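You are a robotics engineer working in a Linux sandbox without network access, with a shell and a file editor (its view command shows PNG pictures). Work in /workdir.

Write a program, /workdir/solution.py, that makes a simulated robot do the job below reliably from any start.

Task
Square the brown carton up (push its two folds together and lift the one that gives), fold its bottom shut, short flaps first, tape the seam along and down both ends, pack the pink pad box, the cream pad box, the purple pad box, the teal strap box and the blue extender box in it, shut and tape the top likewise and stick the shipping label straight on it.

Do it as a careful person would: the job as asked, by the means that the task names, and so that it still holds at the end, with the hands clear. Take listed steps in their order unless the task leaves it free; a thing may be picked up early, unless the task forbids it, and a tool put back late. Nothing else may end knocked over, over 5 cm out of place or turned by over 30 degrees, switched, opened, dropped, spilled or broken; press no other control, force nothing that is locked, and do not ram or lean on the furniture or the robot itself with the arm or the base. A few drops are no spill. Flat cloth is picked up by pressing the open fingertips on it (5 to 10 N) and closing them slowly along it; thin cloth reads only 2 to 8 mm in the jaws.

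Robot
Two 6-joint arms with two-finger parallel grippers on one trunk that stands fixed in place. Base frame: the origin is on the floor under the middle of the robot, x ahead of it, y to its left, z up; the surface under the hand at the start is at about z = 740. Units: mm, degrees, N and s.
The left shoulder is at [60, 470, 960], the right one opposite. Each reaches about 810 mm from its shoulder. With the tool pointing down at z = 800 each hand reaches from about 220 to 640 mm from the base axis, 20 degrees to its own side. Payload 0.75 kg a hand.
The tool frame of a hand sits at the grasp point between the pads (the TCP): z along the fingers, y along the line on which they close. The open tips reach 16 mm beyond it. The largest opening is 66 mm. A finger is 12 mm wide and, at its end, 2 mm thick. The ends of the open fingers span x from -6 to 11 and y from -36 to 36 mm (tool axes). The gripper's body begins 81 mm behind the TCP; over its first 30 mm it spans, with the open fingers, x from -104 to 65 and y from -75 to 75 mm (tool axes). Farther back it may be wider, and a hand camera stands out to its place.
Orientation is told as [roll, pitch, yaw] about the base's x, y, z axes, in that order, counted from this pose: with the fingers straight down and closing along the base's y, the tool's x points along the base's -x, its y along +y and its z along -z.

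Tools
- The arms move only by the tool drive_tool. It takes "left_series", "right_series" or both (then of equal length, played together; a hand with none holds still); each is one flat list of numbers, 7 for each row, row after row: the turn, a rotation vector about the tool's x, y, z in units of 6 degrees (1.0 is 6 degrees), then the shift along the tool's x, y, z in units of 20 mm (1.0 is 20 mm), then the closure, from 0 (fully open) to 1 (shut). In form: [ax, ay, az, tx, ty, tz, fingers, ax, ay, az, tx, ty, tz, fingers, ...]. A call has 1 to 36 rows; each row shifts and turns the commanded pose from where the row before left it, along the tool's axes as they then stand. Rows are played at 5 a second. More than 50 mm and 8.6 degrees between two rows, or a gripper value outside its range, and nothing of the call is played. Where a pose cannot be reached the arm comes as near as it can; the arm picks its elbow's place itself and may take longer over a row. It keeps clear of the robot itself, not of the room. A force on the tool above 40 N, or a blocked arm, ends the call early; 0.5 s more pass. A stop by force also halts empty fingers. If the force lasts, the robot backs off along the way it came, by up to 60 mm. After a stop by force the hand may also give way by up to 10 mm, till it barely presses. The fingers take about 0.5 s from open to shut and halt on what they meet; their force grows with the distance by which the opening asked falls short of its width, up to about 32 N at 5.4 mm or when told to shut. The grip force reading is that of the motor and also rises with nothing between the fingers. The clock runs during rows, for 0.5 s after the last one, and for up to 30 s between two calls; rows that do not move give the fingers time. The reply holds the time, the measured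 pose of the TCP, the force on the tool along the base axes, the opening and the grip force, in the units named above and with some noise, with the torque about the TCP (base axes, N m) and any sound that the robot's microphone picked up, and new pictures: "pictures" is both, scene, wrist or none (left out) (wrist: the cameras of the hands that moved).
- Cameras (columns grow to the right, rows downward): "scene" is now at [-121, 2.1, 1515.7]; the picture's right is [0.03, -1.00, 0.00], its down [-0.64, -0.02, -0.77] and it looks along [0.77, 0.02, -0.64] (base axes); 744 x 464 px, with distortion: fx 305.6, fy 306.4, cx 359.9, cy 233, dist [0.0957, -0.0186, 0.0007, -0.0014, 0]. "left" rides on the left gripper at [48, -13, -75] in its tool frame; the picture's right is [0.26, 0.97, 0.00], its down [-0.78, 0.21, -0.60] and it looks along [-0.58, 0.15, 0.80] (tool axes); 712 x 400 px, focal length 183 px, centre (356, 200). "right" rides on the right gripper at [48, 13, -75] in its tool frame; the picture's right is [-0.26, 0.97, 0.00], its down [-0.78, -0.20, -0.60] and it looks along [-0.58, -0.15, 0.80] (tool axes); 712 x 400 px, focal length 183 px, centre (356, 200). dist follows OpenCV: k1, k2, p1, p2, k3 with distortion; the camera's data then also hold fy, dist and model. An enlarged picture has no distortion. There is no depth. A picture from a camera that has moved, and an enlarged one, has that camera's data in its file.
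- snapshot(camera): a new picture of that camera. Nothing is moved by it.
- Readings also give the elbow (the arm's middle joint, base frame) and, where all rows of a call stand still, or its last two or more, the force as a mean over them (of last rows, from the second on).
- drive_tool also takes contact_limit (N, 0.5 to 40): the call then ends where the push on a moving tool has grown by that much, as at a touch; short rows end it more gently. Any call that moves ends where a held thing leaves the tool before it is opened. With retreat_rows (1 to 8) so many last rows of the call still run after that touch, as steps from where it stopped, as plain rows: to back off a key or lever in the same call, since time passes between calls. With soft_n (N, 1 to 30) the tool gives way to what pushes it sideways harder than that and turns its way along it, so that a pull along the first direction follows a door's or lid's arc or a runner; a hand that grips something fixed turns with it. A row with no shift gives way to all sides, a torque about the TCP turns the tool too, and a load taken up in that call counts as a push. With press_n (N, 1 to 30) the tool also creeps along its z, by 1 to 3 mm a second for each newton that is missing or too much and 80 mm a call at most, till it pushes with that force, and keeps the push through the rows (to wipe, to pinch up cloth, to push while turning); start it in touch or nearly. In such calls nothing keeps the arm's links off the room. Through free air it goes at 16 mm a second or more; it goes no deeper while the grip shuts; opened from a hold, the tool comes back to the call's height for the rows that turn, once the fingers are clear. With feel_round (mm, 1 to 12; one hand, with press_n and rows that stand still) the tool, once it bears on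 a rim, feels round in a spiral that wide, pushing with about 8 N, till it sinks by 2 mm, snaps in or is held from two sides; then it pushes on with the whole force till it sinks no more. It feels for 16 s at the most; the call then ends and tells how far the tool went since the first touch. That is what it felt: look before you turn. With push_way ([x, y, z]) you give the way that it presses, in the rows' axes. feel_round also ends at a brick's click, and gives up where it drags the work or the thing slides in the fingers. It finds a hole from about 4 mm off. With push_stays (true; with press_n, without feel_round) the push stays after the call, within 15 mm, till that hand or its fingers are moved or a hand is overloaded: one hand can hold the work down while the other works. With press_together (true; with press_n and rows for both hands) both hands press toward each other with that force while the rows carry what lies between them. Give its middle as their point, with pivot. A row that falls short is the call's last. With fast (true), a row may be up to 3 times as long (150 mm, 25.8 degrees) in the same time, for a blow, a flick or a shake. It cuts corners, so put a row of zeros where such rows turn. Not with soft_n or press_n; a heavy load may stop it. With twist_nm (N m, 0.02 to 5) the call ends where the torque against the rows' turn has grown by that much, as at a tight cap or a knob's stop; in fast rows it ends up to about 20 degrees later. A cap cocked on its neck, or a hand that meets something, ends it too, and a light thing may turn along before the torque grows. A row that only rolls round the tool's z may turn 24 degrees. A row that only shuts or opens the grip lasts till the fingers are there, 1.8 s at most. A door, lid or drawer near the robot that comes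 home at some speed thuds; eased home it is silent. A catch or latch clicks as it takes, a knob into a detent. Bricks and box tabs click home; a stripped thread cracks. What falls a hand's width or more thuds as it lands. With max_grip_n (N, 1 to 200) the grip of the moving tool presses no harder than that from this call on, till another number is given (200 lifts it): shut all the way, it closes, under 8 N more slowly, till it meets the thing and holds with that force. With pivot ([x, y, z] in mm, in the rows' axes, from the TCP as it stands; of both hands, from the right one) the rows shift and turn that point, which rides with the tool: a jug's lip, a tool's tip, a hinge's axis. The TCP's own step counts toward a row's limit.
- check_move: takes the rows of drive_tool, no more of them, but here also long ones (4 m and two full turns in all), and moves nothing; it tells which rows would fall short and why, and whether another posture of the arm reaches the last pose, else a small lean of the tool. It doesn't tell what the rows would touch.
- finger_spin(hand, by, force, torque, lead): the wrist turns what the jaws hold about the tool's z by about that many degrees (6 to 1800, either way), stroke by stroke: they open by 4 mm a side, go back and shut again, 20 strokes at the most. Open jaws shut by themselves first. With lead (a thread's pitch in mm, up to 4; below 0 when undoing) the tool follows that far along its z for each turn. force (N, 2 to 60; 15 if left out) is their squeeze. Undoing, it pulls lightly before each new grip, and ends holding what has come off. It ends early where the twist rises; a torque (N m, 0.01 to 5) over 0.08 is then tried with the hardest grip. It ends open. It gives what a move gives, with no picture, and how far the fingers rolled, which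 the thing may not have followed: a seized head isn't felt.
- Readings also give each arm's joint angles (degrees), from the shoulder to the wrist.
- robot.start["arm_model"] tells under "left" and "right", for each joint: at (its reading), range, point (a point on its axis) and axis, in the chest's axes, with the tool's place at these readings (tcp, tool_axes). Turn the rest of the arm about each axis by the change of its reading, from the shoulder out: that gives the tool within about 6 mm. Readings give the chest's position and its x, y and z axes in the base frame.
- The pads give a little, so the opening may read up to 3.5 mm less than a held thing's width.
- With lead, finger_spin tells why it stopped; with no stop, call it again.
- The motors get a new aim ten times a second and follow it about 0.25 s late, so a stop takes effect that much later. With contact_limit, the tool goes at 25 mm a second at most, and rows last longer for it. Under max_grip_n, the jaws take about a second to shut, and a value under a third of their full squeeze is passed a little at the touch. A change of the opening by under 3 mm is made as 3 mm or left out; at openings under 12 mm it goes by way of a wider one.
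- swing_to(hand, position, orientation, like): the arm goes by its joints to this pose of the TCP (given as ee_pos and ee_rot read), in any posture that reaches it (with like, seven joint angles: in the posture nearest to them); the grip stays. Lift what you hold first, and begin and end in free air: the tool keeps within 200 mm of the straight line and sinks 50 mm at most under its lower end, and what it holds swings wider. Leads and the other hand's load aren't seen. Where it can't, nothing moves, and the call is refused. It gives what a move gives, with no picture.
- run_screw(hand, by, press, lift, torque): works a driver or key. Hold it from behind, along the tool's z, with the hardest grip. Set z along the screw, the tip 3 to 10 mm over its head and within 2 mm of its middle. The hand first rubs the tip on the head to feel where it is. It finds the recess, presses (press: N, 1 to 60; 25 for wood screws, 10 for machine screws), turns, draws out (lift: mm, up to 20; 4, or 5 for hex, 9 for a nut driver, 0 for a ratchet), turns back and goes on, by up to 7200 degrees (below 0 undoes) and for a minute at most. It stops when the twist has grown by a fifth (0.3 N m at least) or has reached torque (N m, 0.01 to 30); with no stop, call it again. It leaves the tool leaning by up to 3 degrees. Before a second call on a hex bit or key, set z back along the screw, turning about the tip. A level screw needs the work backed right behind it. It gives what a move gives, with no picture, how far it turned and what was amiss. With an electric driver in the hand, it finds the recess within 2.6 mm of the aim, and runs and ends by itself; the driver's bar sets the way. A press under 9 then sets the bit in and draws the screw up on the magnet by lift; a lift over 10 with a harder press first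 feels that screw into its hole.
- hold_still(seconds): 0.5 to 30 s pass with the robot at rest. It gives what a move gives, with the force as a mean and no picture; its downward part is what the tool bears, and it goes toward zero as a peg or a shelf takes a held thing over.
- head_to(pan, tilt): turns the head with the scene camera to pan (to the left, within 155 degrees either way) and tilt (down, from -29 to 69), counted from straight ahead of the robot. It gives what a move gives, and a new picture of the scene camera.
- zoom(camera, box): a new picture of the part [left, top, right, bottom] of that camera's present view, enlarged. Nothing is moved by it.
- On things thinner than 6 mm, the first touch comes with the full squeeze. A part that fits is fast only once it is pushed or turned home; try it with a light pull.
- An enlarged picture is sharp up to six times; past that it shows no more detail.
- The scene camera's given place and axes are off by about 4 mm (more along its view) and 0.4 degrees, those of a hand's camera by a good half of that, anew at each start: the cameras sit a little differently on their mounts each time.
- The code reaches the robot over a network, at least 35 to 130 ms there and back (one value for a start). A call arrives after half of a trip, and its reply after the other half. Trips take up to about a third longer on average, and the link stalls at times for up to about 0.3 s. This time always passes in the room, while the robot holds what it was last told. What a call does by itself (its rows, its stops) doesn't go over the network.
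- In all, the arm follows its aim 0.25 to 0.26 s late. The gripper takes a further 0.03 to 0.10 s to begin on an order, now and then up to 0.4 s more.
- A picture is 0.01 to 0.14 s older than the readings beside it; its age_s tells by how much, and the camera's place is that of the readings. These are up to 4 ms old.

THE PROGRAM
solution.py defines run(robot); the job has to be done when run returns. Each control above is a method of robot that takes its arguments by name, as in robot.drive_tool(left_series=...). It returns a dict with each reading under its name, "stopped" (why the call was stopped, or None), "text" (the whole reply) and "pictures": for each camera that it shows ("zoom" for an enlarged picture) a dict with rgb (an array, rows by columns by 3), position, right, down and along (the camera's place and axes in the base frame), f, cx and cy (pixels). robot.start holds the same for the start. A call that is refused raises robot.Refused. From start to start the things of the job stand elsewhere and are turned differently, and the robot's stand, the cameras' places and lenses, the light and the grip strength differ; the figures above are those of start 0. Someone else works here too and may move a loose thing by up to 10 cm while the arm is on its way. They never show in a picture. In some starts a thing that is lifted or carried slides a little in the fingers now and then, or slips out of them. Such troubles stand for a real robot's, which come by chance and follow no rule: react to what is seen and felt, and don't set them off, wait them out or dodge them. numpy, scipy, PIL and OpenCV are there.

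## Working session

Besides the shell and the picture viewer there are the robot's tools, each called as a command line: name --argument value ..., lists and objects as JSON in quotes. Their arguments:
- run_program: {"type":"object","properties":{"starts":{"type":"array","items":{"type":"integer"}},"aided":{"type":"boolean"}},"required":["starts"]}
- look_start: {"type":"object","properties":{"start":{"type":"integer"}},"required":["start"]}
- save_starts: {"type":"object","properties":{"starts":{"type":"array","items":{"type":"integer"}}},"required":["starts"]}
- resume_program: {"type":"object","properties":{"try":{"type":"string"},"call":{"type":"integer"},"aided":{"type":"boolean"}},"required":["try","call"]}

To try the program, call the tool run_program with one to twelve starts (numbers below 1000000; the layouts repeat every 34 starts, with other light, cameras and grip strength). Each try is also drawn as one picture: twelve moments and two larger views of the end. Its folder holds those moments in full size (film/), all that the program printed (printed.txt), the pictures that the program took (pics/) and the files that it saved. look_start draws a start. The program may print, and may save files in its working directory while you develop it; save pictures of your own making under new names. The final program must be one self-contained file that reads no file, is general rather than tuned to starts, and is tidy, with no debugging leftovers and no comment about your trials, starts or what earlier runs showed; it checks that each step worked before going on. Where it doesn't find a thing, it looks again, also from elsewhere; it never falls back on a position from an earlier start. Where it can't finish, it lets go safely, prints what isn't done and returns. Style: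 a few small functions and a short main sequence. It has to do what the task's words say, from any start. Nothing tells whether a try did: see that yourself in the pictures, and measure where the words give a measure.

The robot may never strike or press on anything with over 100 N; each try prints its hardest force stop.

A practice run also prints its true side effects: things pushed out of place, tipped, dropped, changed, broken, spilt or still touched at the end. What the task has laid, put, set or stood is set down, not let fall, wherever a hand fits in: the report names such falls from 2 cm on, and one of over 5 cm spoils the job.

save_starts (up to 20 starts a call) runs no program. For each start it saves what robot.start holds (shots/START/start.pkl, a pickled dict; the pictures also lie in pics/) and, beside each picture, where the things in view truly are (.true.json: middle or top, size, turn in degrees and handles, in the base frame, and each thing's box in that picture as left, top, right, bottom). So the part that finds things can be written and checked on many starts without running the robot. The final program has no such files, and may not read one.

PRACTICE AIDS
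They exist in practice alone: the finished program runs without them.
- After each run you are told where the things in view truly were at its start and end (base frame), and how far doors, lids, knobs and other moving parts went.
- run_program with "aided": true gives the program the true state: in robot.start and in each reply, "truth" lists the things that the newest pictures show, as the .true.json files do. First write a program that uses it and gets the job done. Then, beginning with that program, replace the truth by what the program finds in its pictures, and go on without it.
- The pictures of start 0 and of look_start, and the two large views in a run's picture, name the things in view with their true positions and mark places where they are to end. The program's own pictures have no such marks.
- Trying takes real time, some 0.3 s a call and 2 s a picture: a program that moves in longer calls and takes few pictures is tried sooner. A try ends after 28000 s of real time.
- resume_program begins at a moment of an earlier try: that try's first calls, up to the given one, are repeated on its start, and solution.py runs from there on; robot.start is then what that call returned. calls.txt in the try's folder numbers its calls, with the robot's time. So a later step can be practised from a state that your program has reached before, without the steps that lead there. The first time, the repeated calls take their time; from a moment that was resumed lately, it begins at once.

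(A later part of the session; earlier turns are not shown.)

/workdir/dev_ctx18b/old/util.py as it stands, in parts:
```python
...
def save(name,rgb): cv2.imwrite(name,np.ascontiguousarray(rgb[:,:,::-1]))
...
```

View /workdir/runs/117_start177/film.png

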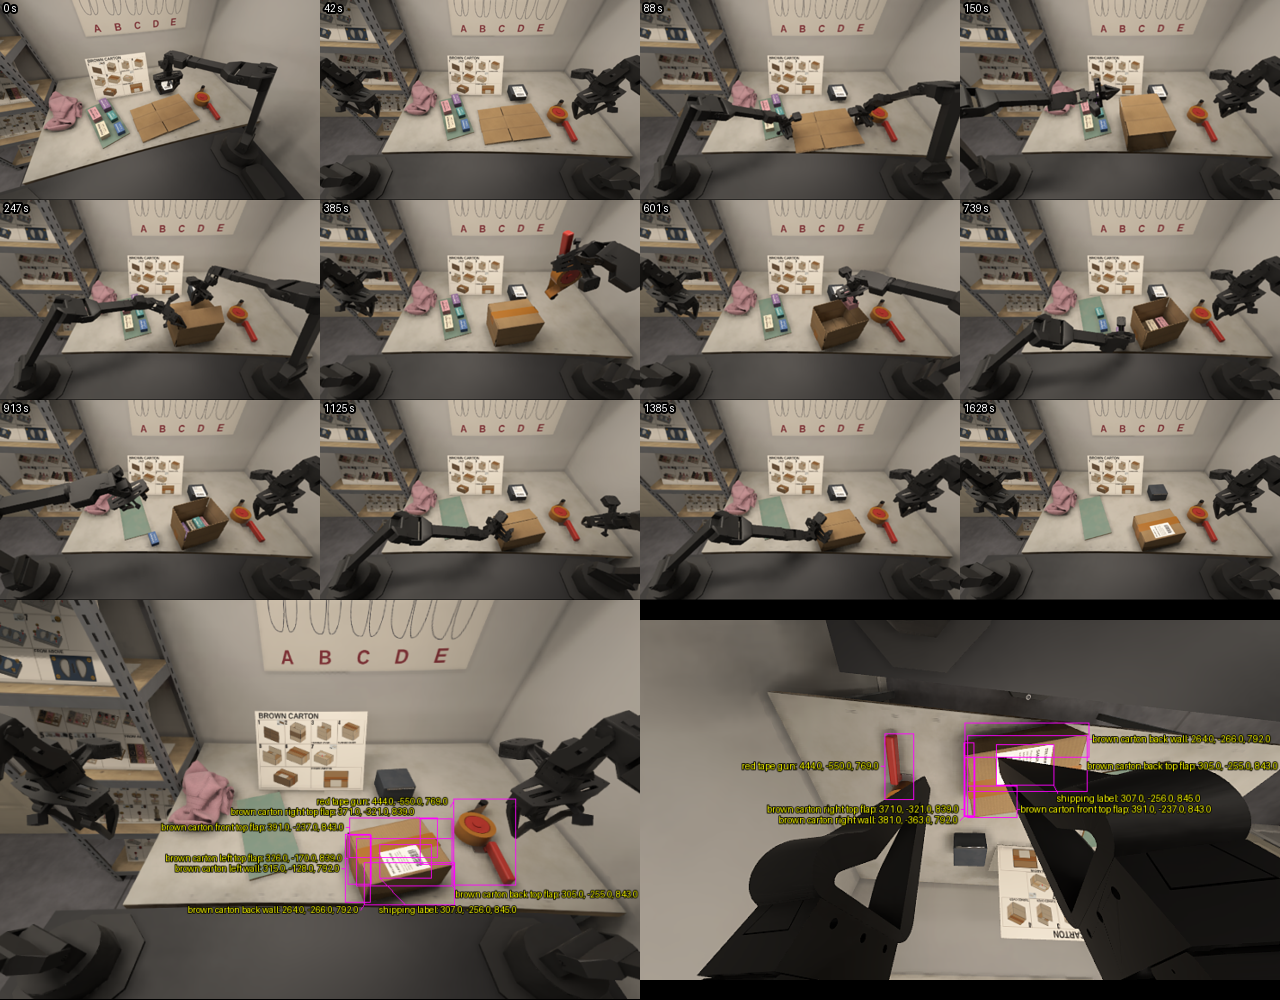

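View /workdir/runs/117_start179/film.png

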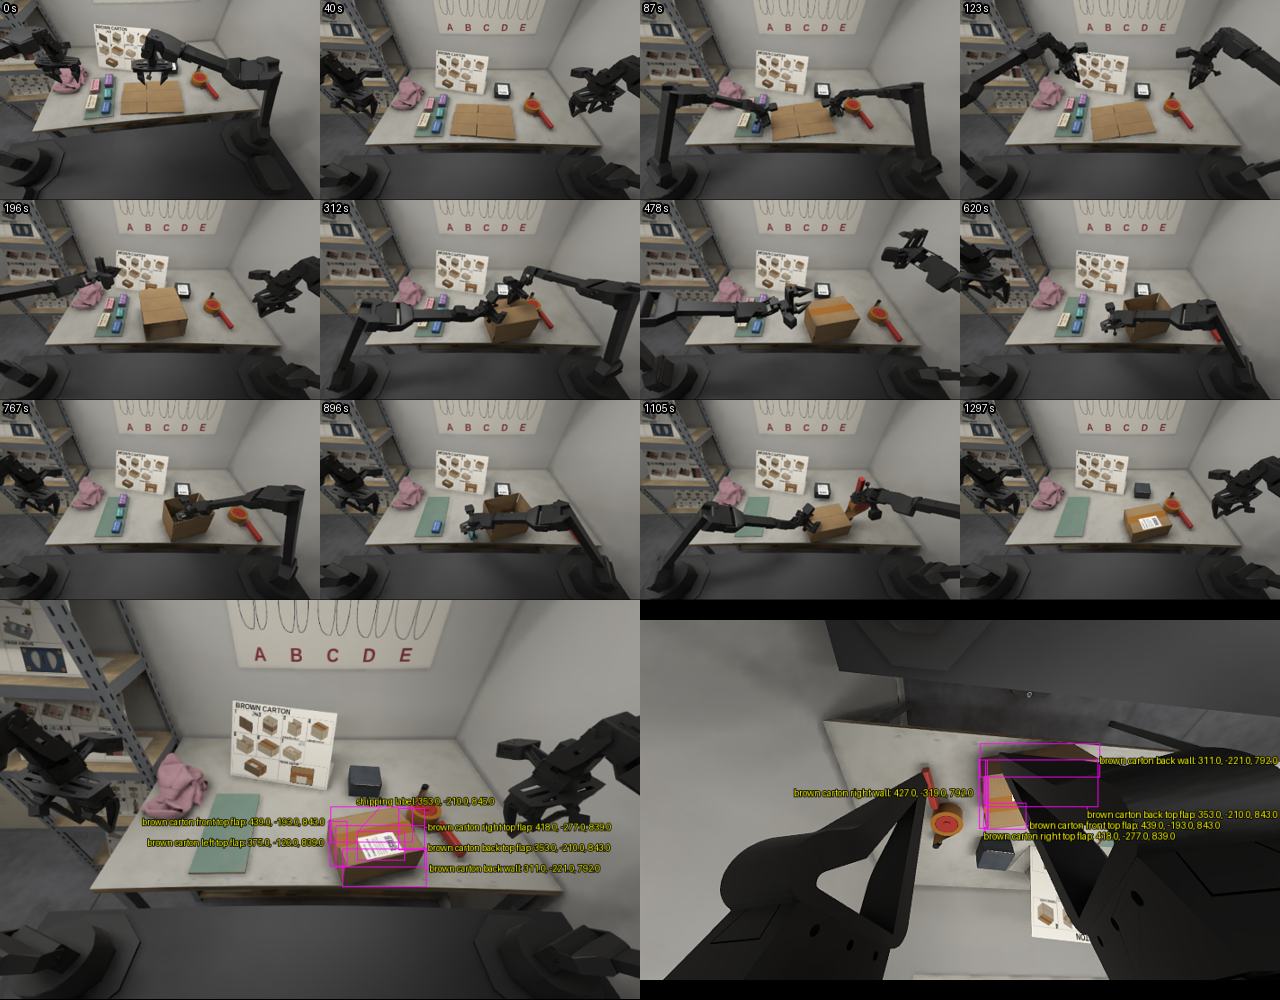

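View /workdir/runs/117_start180/film.png

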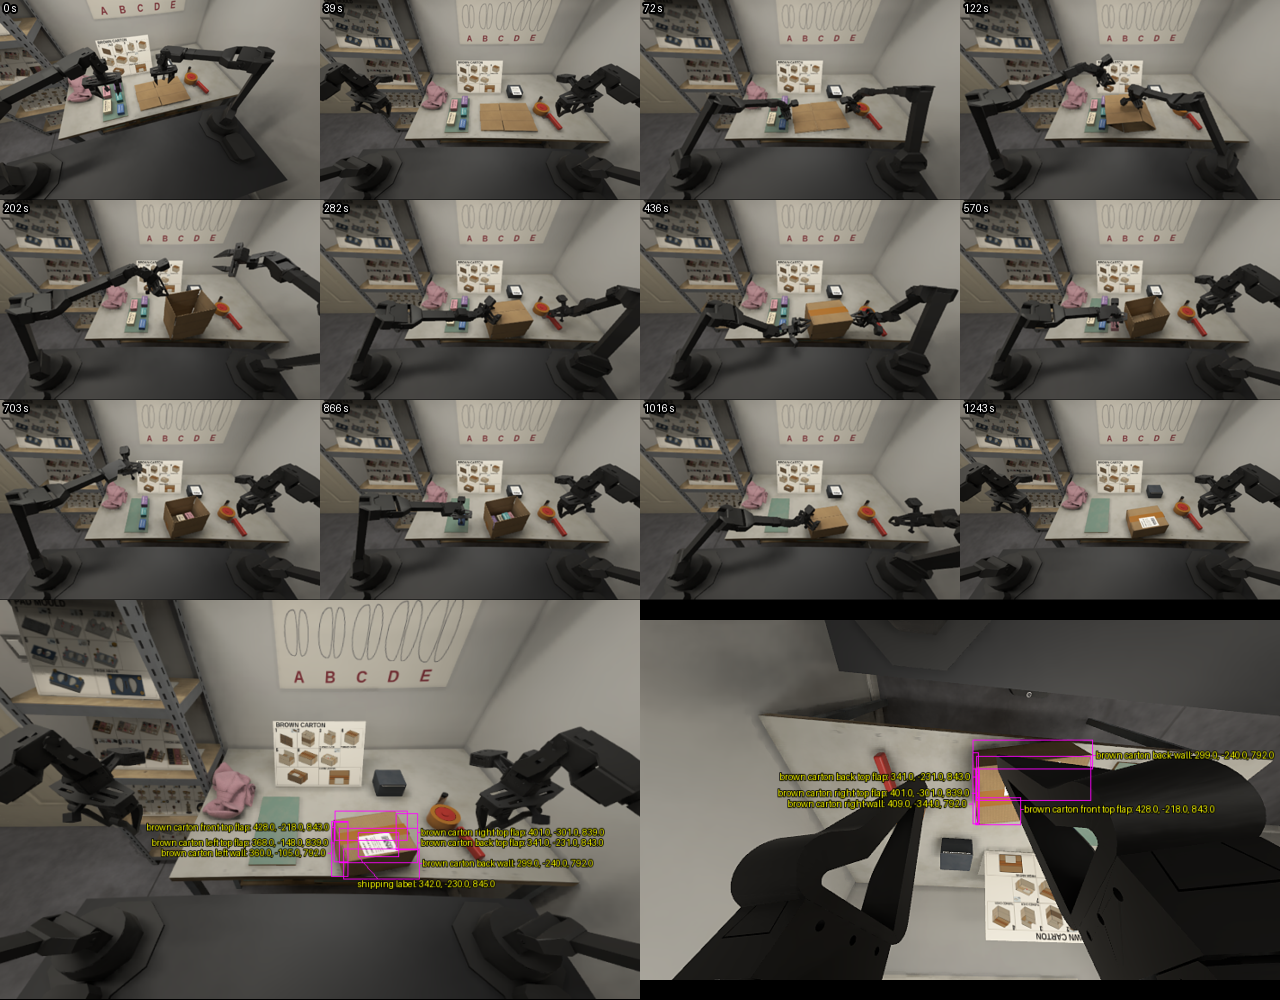

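```bash
cd /workdir && for d in runs/117_start*; do cmp -s $d/solution.py solution.py && echo "$d same program" || echo "$d DIFFERENT"; done; grep -nE "open\(|np\.load|pickle|truth|imwrite|\.save\(|import " solution.py; grep -n "print(" solution.py; python3 -m py_compile solution.py && echo compiles; tail -n 60 solution.py
```

```text
runs/117_start168 same program
runs/117_start171 same program
runs/117_start174 same program
runs/117_start175 same program
runs/117_start176 same program
runs/117_start177 same program
runs/117_start178 same program
runs/117_start179 same program
runs/117_start180 same program
runs/117_start181 same program
runs/117_start182 same program
runs/117_start183 same program
5:from contextlib import suppress
6:from functools import partial
8:import cv2
9:import numpy as np
10:from scipy.spatial.transform import Rotation
1047:def footprint(place, half_length, half_width):
1074:        yield footprint(place, 140, DEEP)[:, 0].min() - rig.edge + 8
1075:        yield footprint(place, 206, 137)[:, 0].min() - STAND
1078:        yield room(footprint(place, 206, 137), in_the_way(rig)) + 3
1079:        yield room(footprint((flat + place) / 2, 206, 137), in_the_way(rig)) + 10
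1088:    yield room(footprint(place, LONG, WIDE), [(BULK["tape gun"], gun)]) / 2
1137:    yield room(footprint(place, LONG, WIDE) + 40 * Z, in_the_way(rig)) / 2
1138:    yield room(footprint(place, LONG, WIDE), in_the_way(rig)) / 2
1199:        rim = footprint(place, *np.divide(BOXES[name][:2], 2))
1201:        yield room(footprint(place, BOXES[name][0] / 2, 40) + 20 * Z, others)
1955:        print(f"The label sits {abs(skew):.0f} degrees askew.")
1994:            print(f"{step.__name__}: {failure}")
2009:            print(f"Stopped, as {failure}. Not done:", ", ".join(" ".join([step.__name__, *args]) for step, *args in JOB[done:]))
compiles
    park(rig, "right")
    find_rim(rig, "top", "shut")
    skew = find(rig, "stuck label", place, 40, 16)[2] - rig.places["carton"][2]
    if abs(skew) > 6:
        print(f"The label sits {abs(skew):.0f} degrees askew.")


# ---------------------------------------------------------------- the job

def set_down(rig, arm):
    """Puts what a hand holds back where it was taken; if the way there is barred, by way of the parking place."""
    for trial in range(8):
        with suppress(Failed):
            if arm.source is not None and arm.width > 10:
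                if trial % 4 == 3:
                    park(rig, arm.hand)
                if arm.width < 27 and trial < 5:
                    return put_gun(rig, rig.places["tape gun"])
                rig.enter({arm: [raised(arm.source, 60), arm.source]})
                rig.go(arm, arm.source, step=6)
            return


def let_go(rig, hands=HANDS):
    """Takes the hands away, after setting down what they hold."""
    for arm in map(rig.arms.get, hands):
        arm.load = 0
        set_down(rig, arm)
        for back in (15, 10):
            with suppress(Failed):
                rig.release(arm, min(66, arm.width + 10))
                rig.go(arm, raised((arm.pose[0] - back * arm.pose[1][:, 2], arm.pose[1]), 20), step=10)
    for hand in hands * 2:
        with suppress(Failed):
            park(rig, hand)


def attempt(rig, step, *args, hands=HANDS, tries=8):
    """Does a step; where it fails, lets go and begins it again."""
    for rig.attempt in range(tries):
        try:
            return step(rig, *args)
        except Exception as failure:
            print(f"{step.__name__}: {failure}")
            let_go(rig, hands)
    raise Failed(f"{step.__name__} did not work")


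JOB = [(calibrate,), (survey,), (square_up,), (turn_bottom_up,), (close, "bottom"), (lay_on_side,), (stand_upright,),
       *((pack, name) for name in GOODS), (close, "top"), (stick_label,), (press_label,), (return_gun,)]


def run(robot):
    rig = Rig(robot)
    for done, step in enumerate(JOB):
        try:
            attempt(rig, *step)
        except Failed as failure:
            print(f"Stopped, as {failure}. Not done:", ", ".join(" ".join([step.__name__, *args]) for step, *args in JOB[done:]))
            return
```

```bash
cd /workdir && cat > /tmp/inside.py <<'EOF'
import glob,os,numpy as np,cv2
from PIL import Image,ImageDraw
tiles=[];ends=[]
for r in sorted(glob.glob('/workdir/runs/117_start*')):
    fs=sorted(glob.glob(r+'/pics/*.png'),key=lambda f:int(os.path.basename(f).split('_')[0]))
    best=None
    for f in fs:
        if not f.endswith('zoom.png'): continue
        a=np.array(Image.open(f).convert('RGB').resize((200,135)))
        h=cv2.cvtColor(a,cv2.COLOR_RGB2HSV)
        blue=((h[...,0]>98)&(h[...,0]<118)&(h[...,1]>90)&(h[...,2]>50))[20:115,30:170].sum()
        if blue>40: best=f
    t=Image.open(best).convert('RGB').resize((340,230)); ImageDraw.Draw(t).text((3,3),r[-3:]+' '+os.path.basename(best),fill='yellow'); tiles.append(np.array(t))
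    e=Image.open(sorted(glob.glob(r+'/film/*.png'))[-1]).convert('RGB'); w,hh=e.size
    e=e.crop((int(w*.15),int(hh*.25),int(w*.9),int(hh*.88))).resize((340,180)); ImageDraw.Draw(e).text((3,3),r[-3:],fill='yellow'); ends.append(np.array(e))
g=lambda T:np.vstack([np.hstack(T[i:i+4]) for i in range(0,12,4)])
Image.fromarray(np.vstack([g(tiles),g(ends)])).save('/workdir/view/b.png')
EOF
python3 /tmp/inside.py
```

```text
(no output)
```

View /workdir/view/b.png

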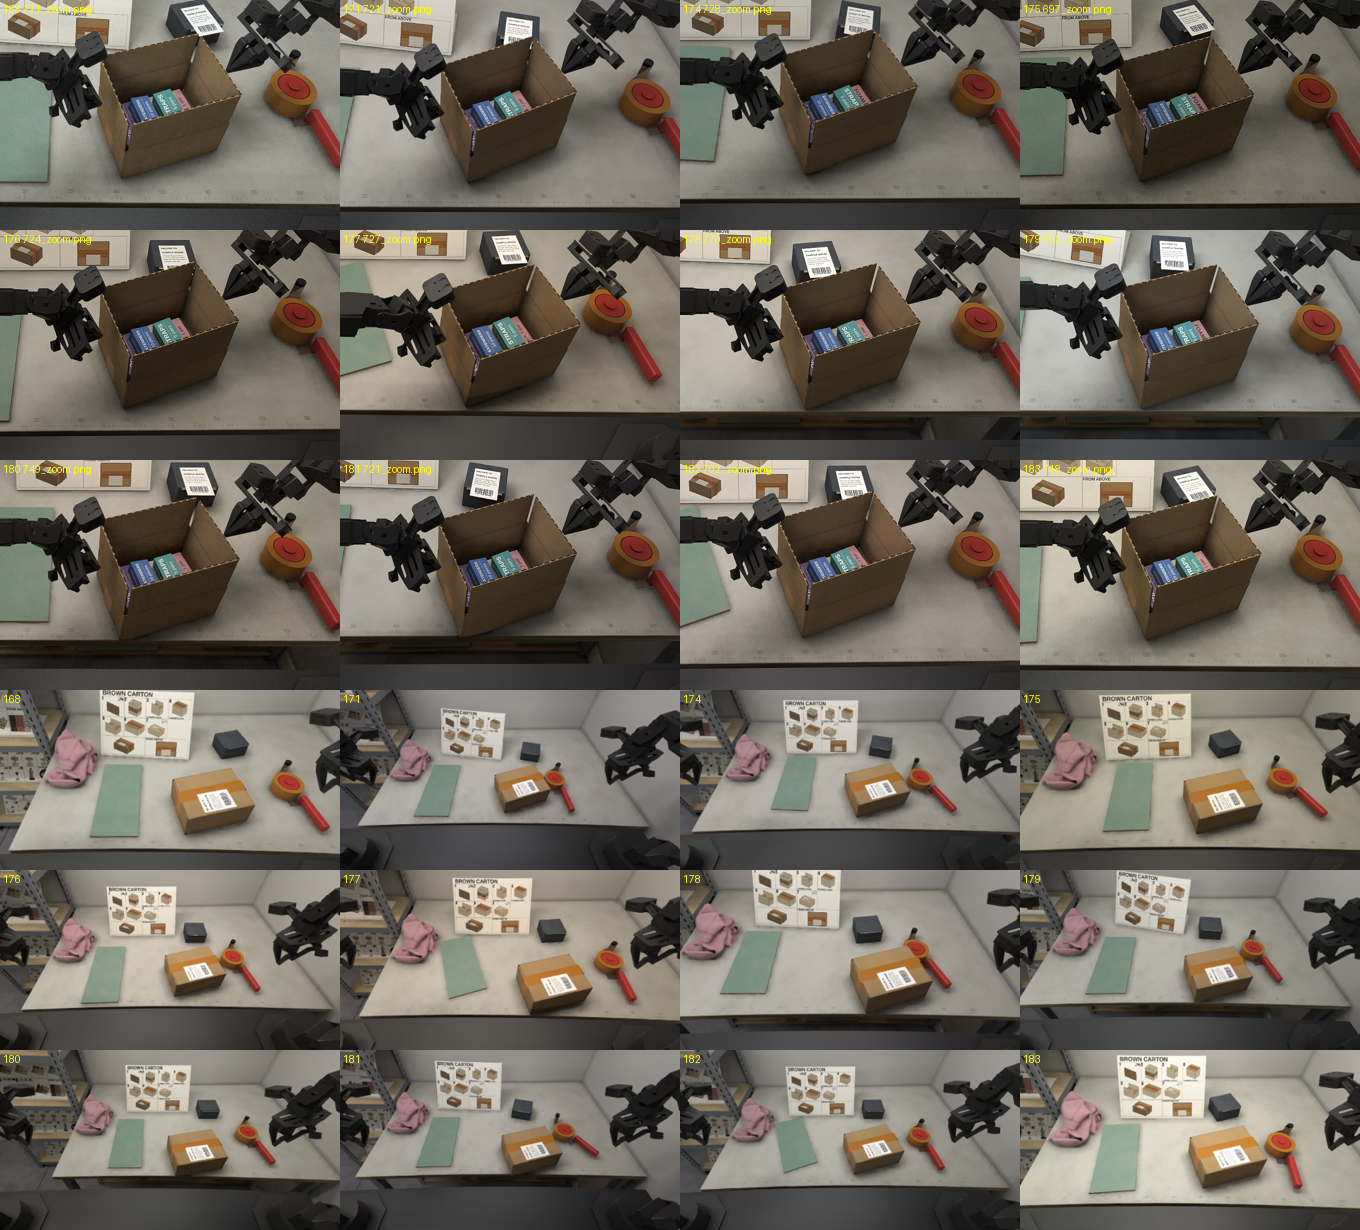

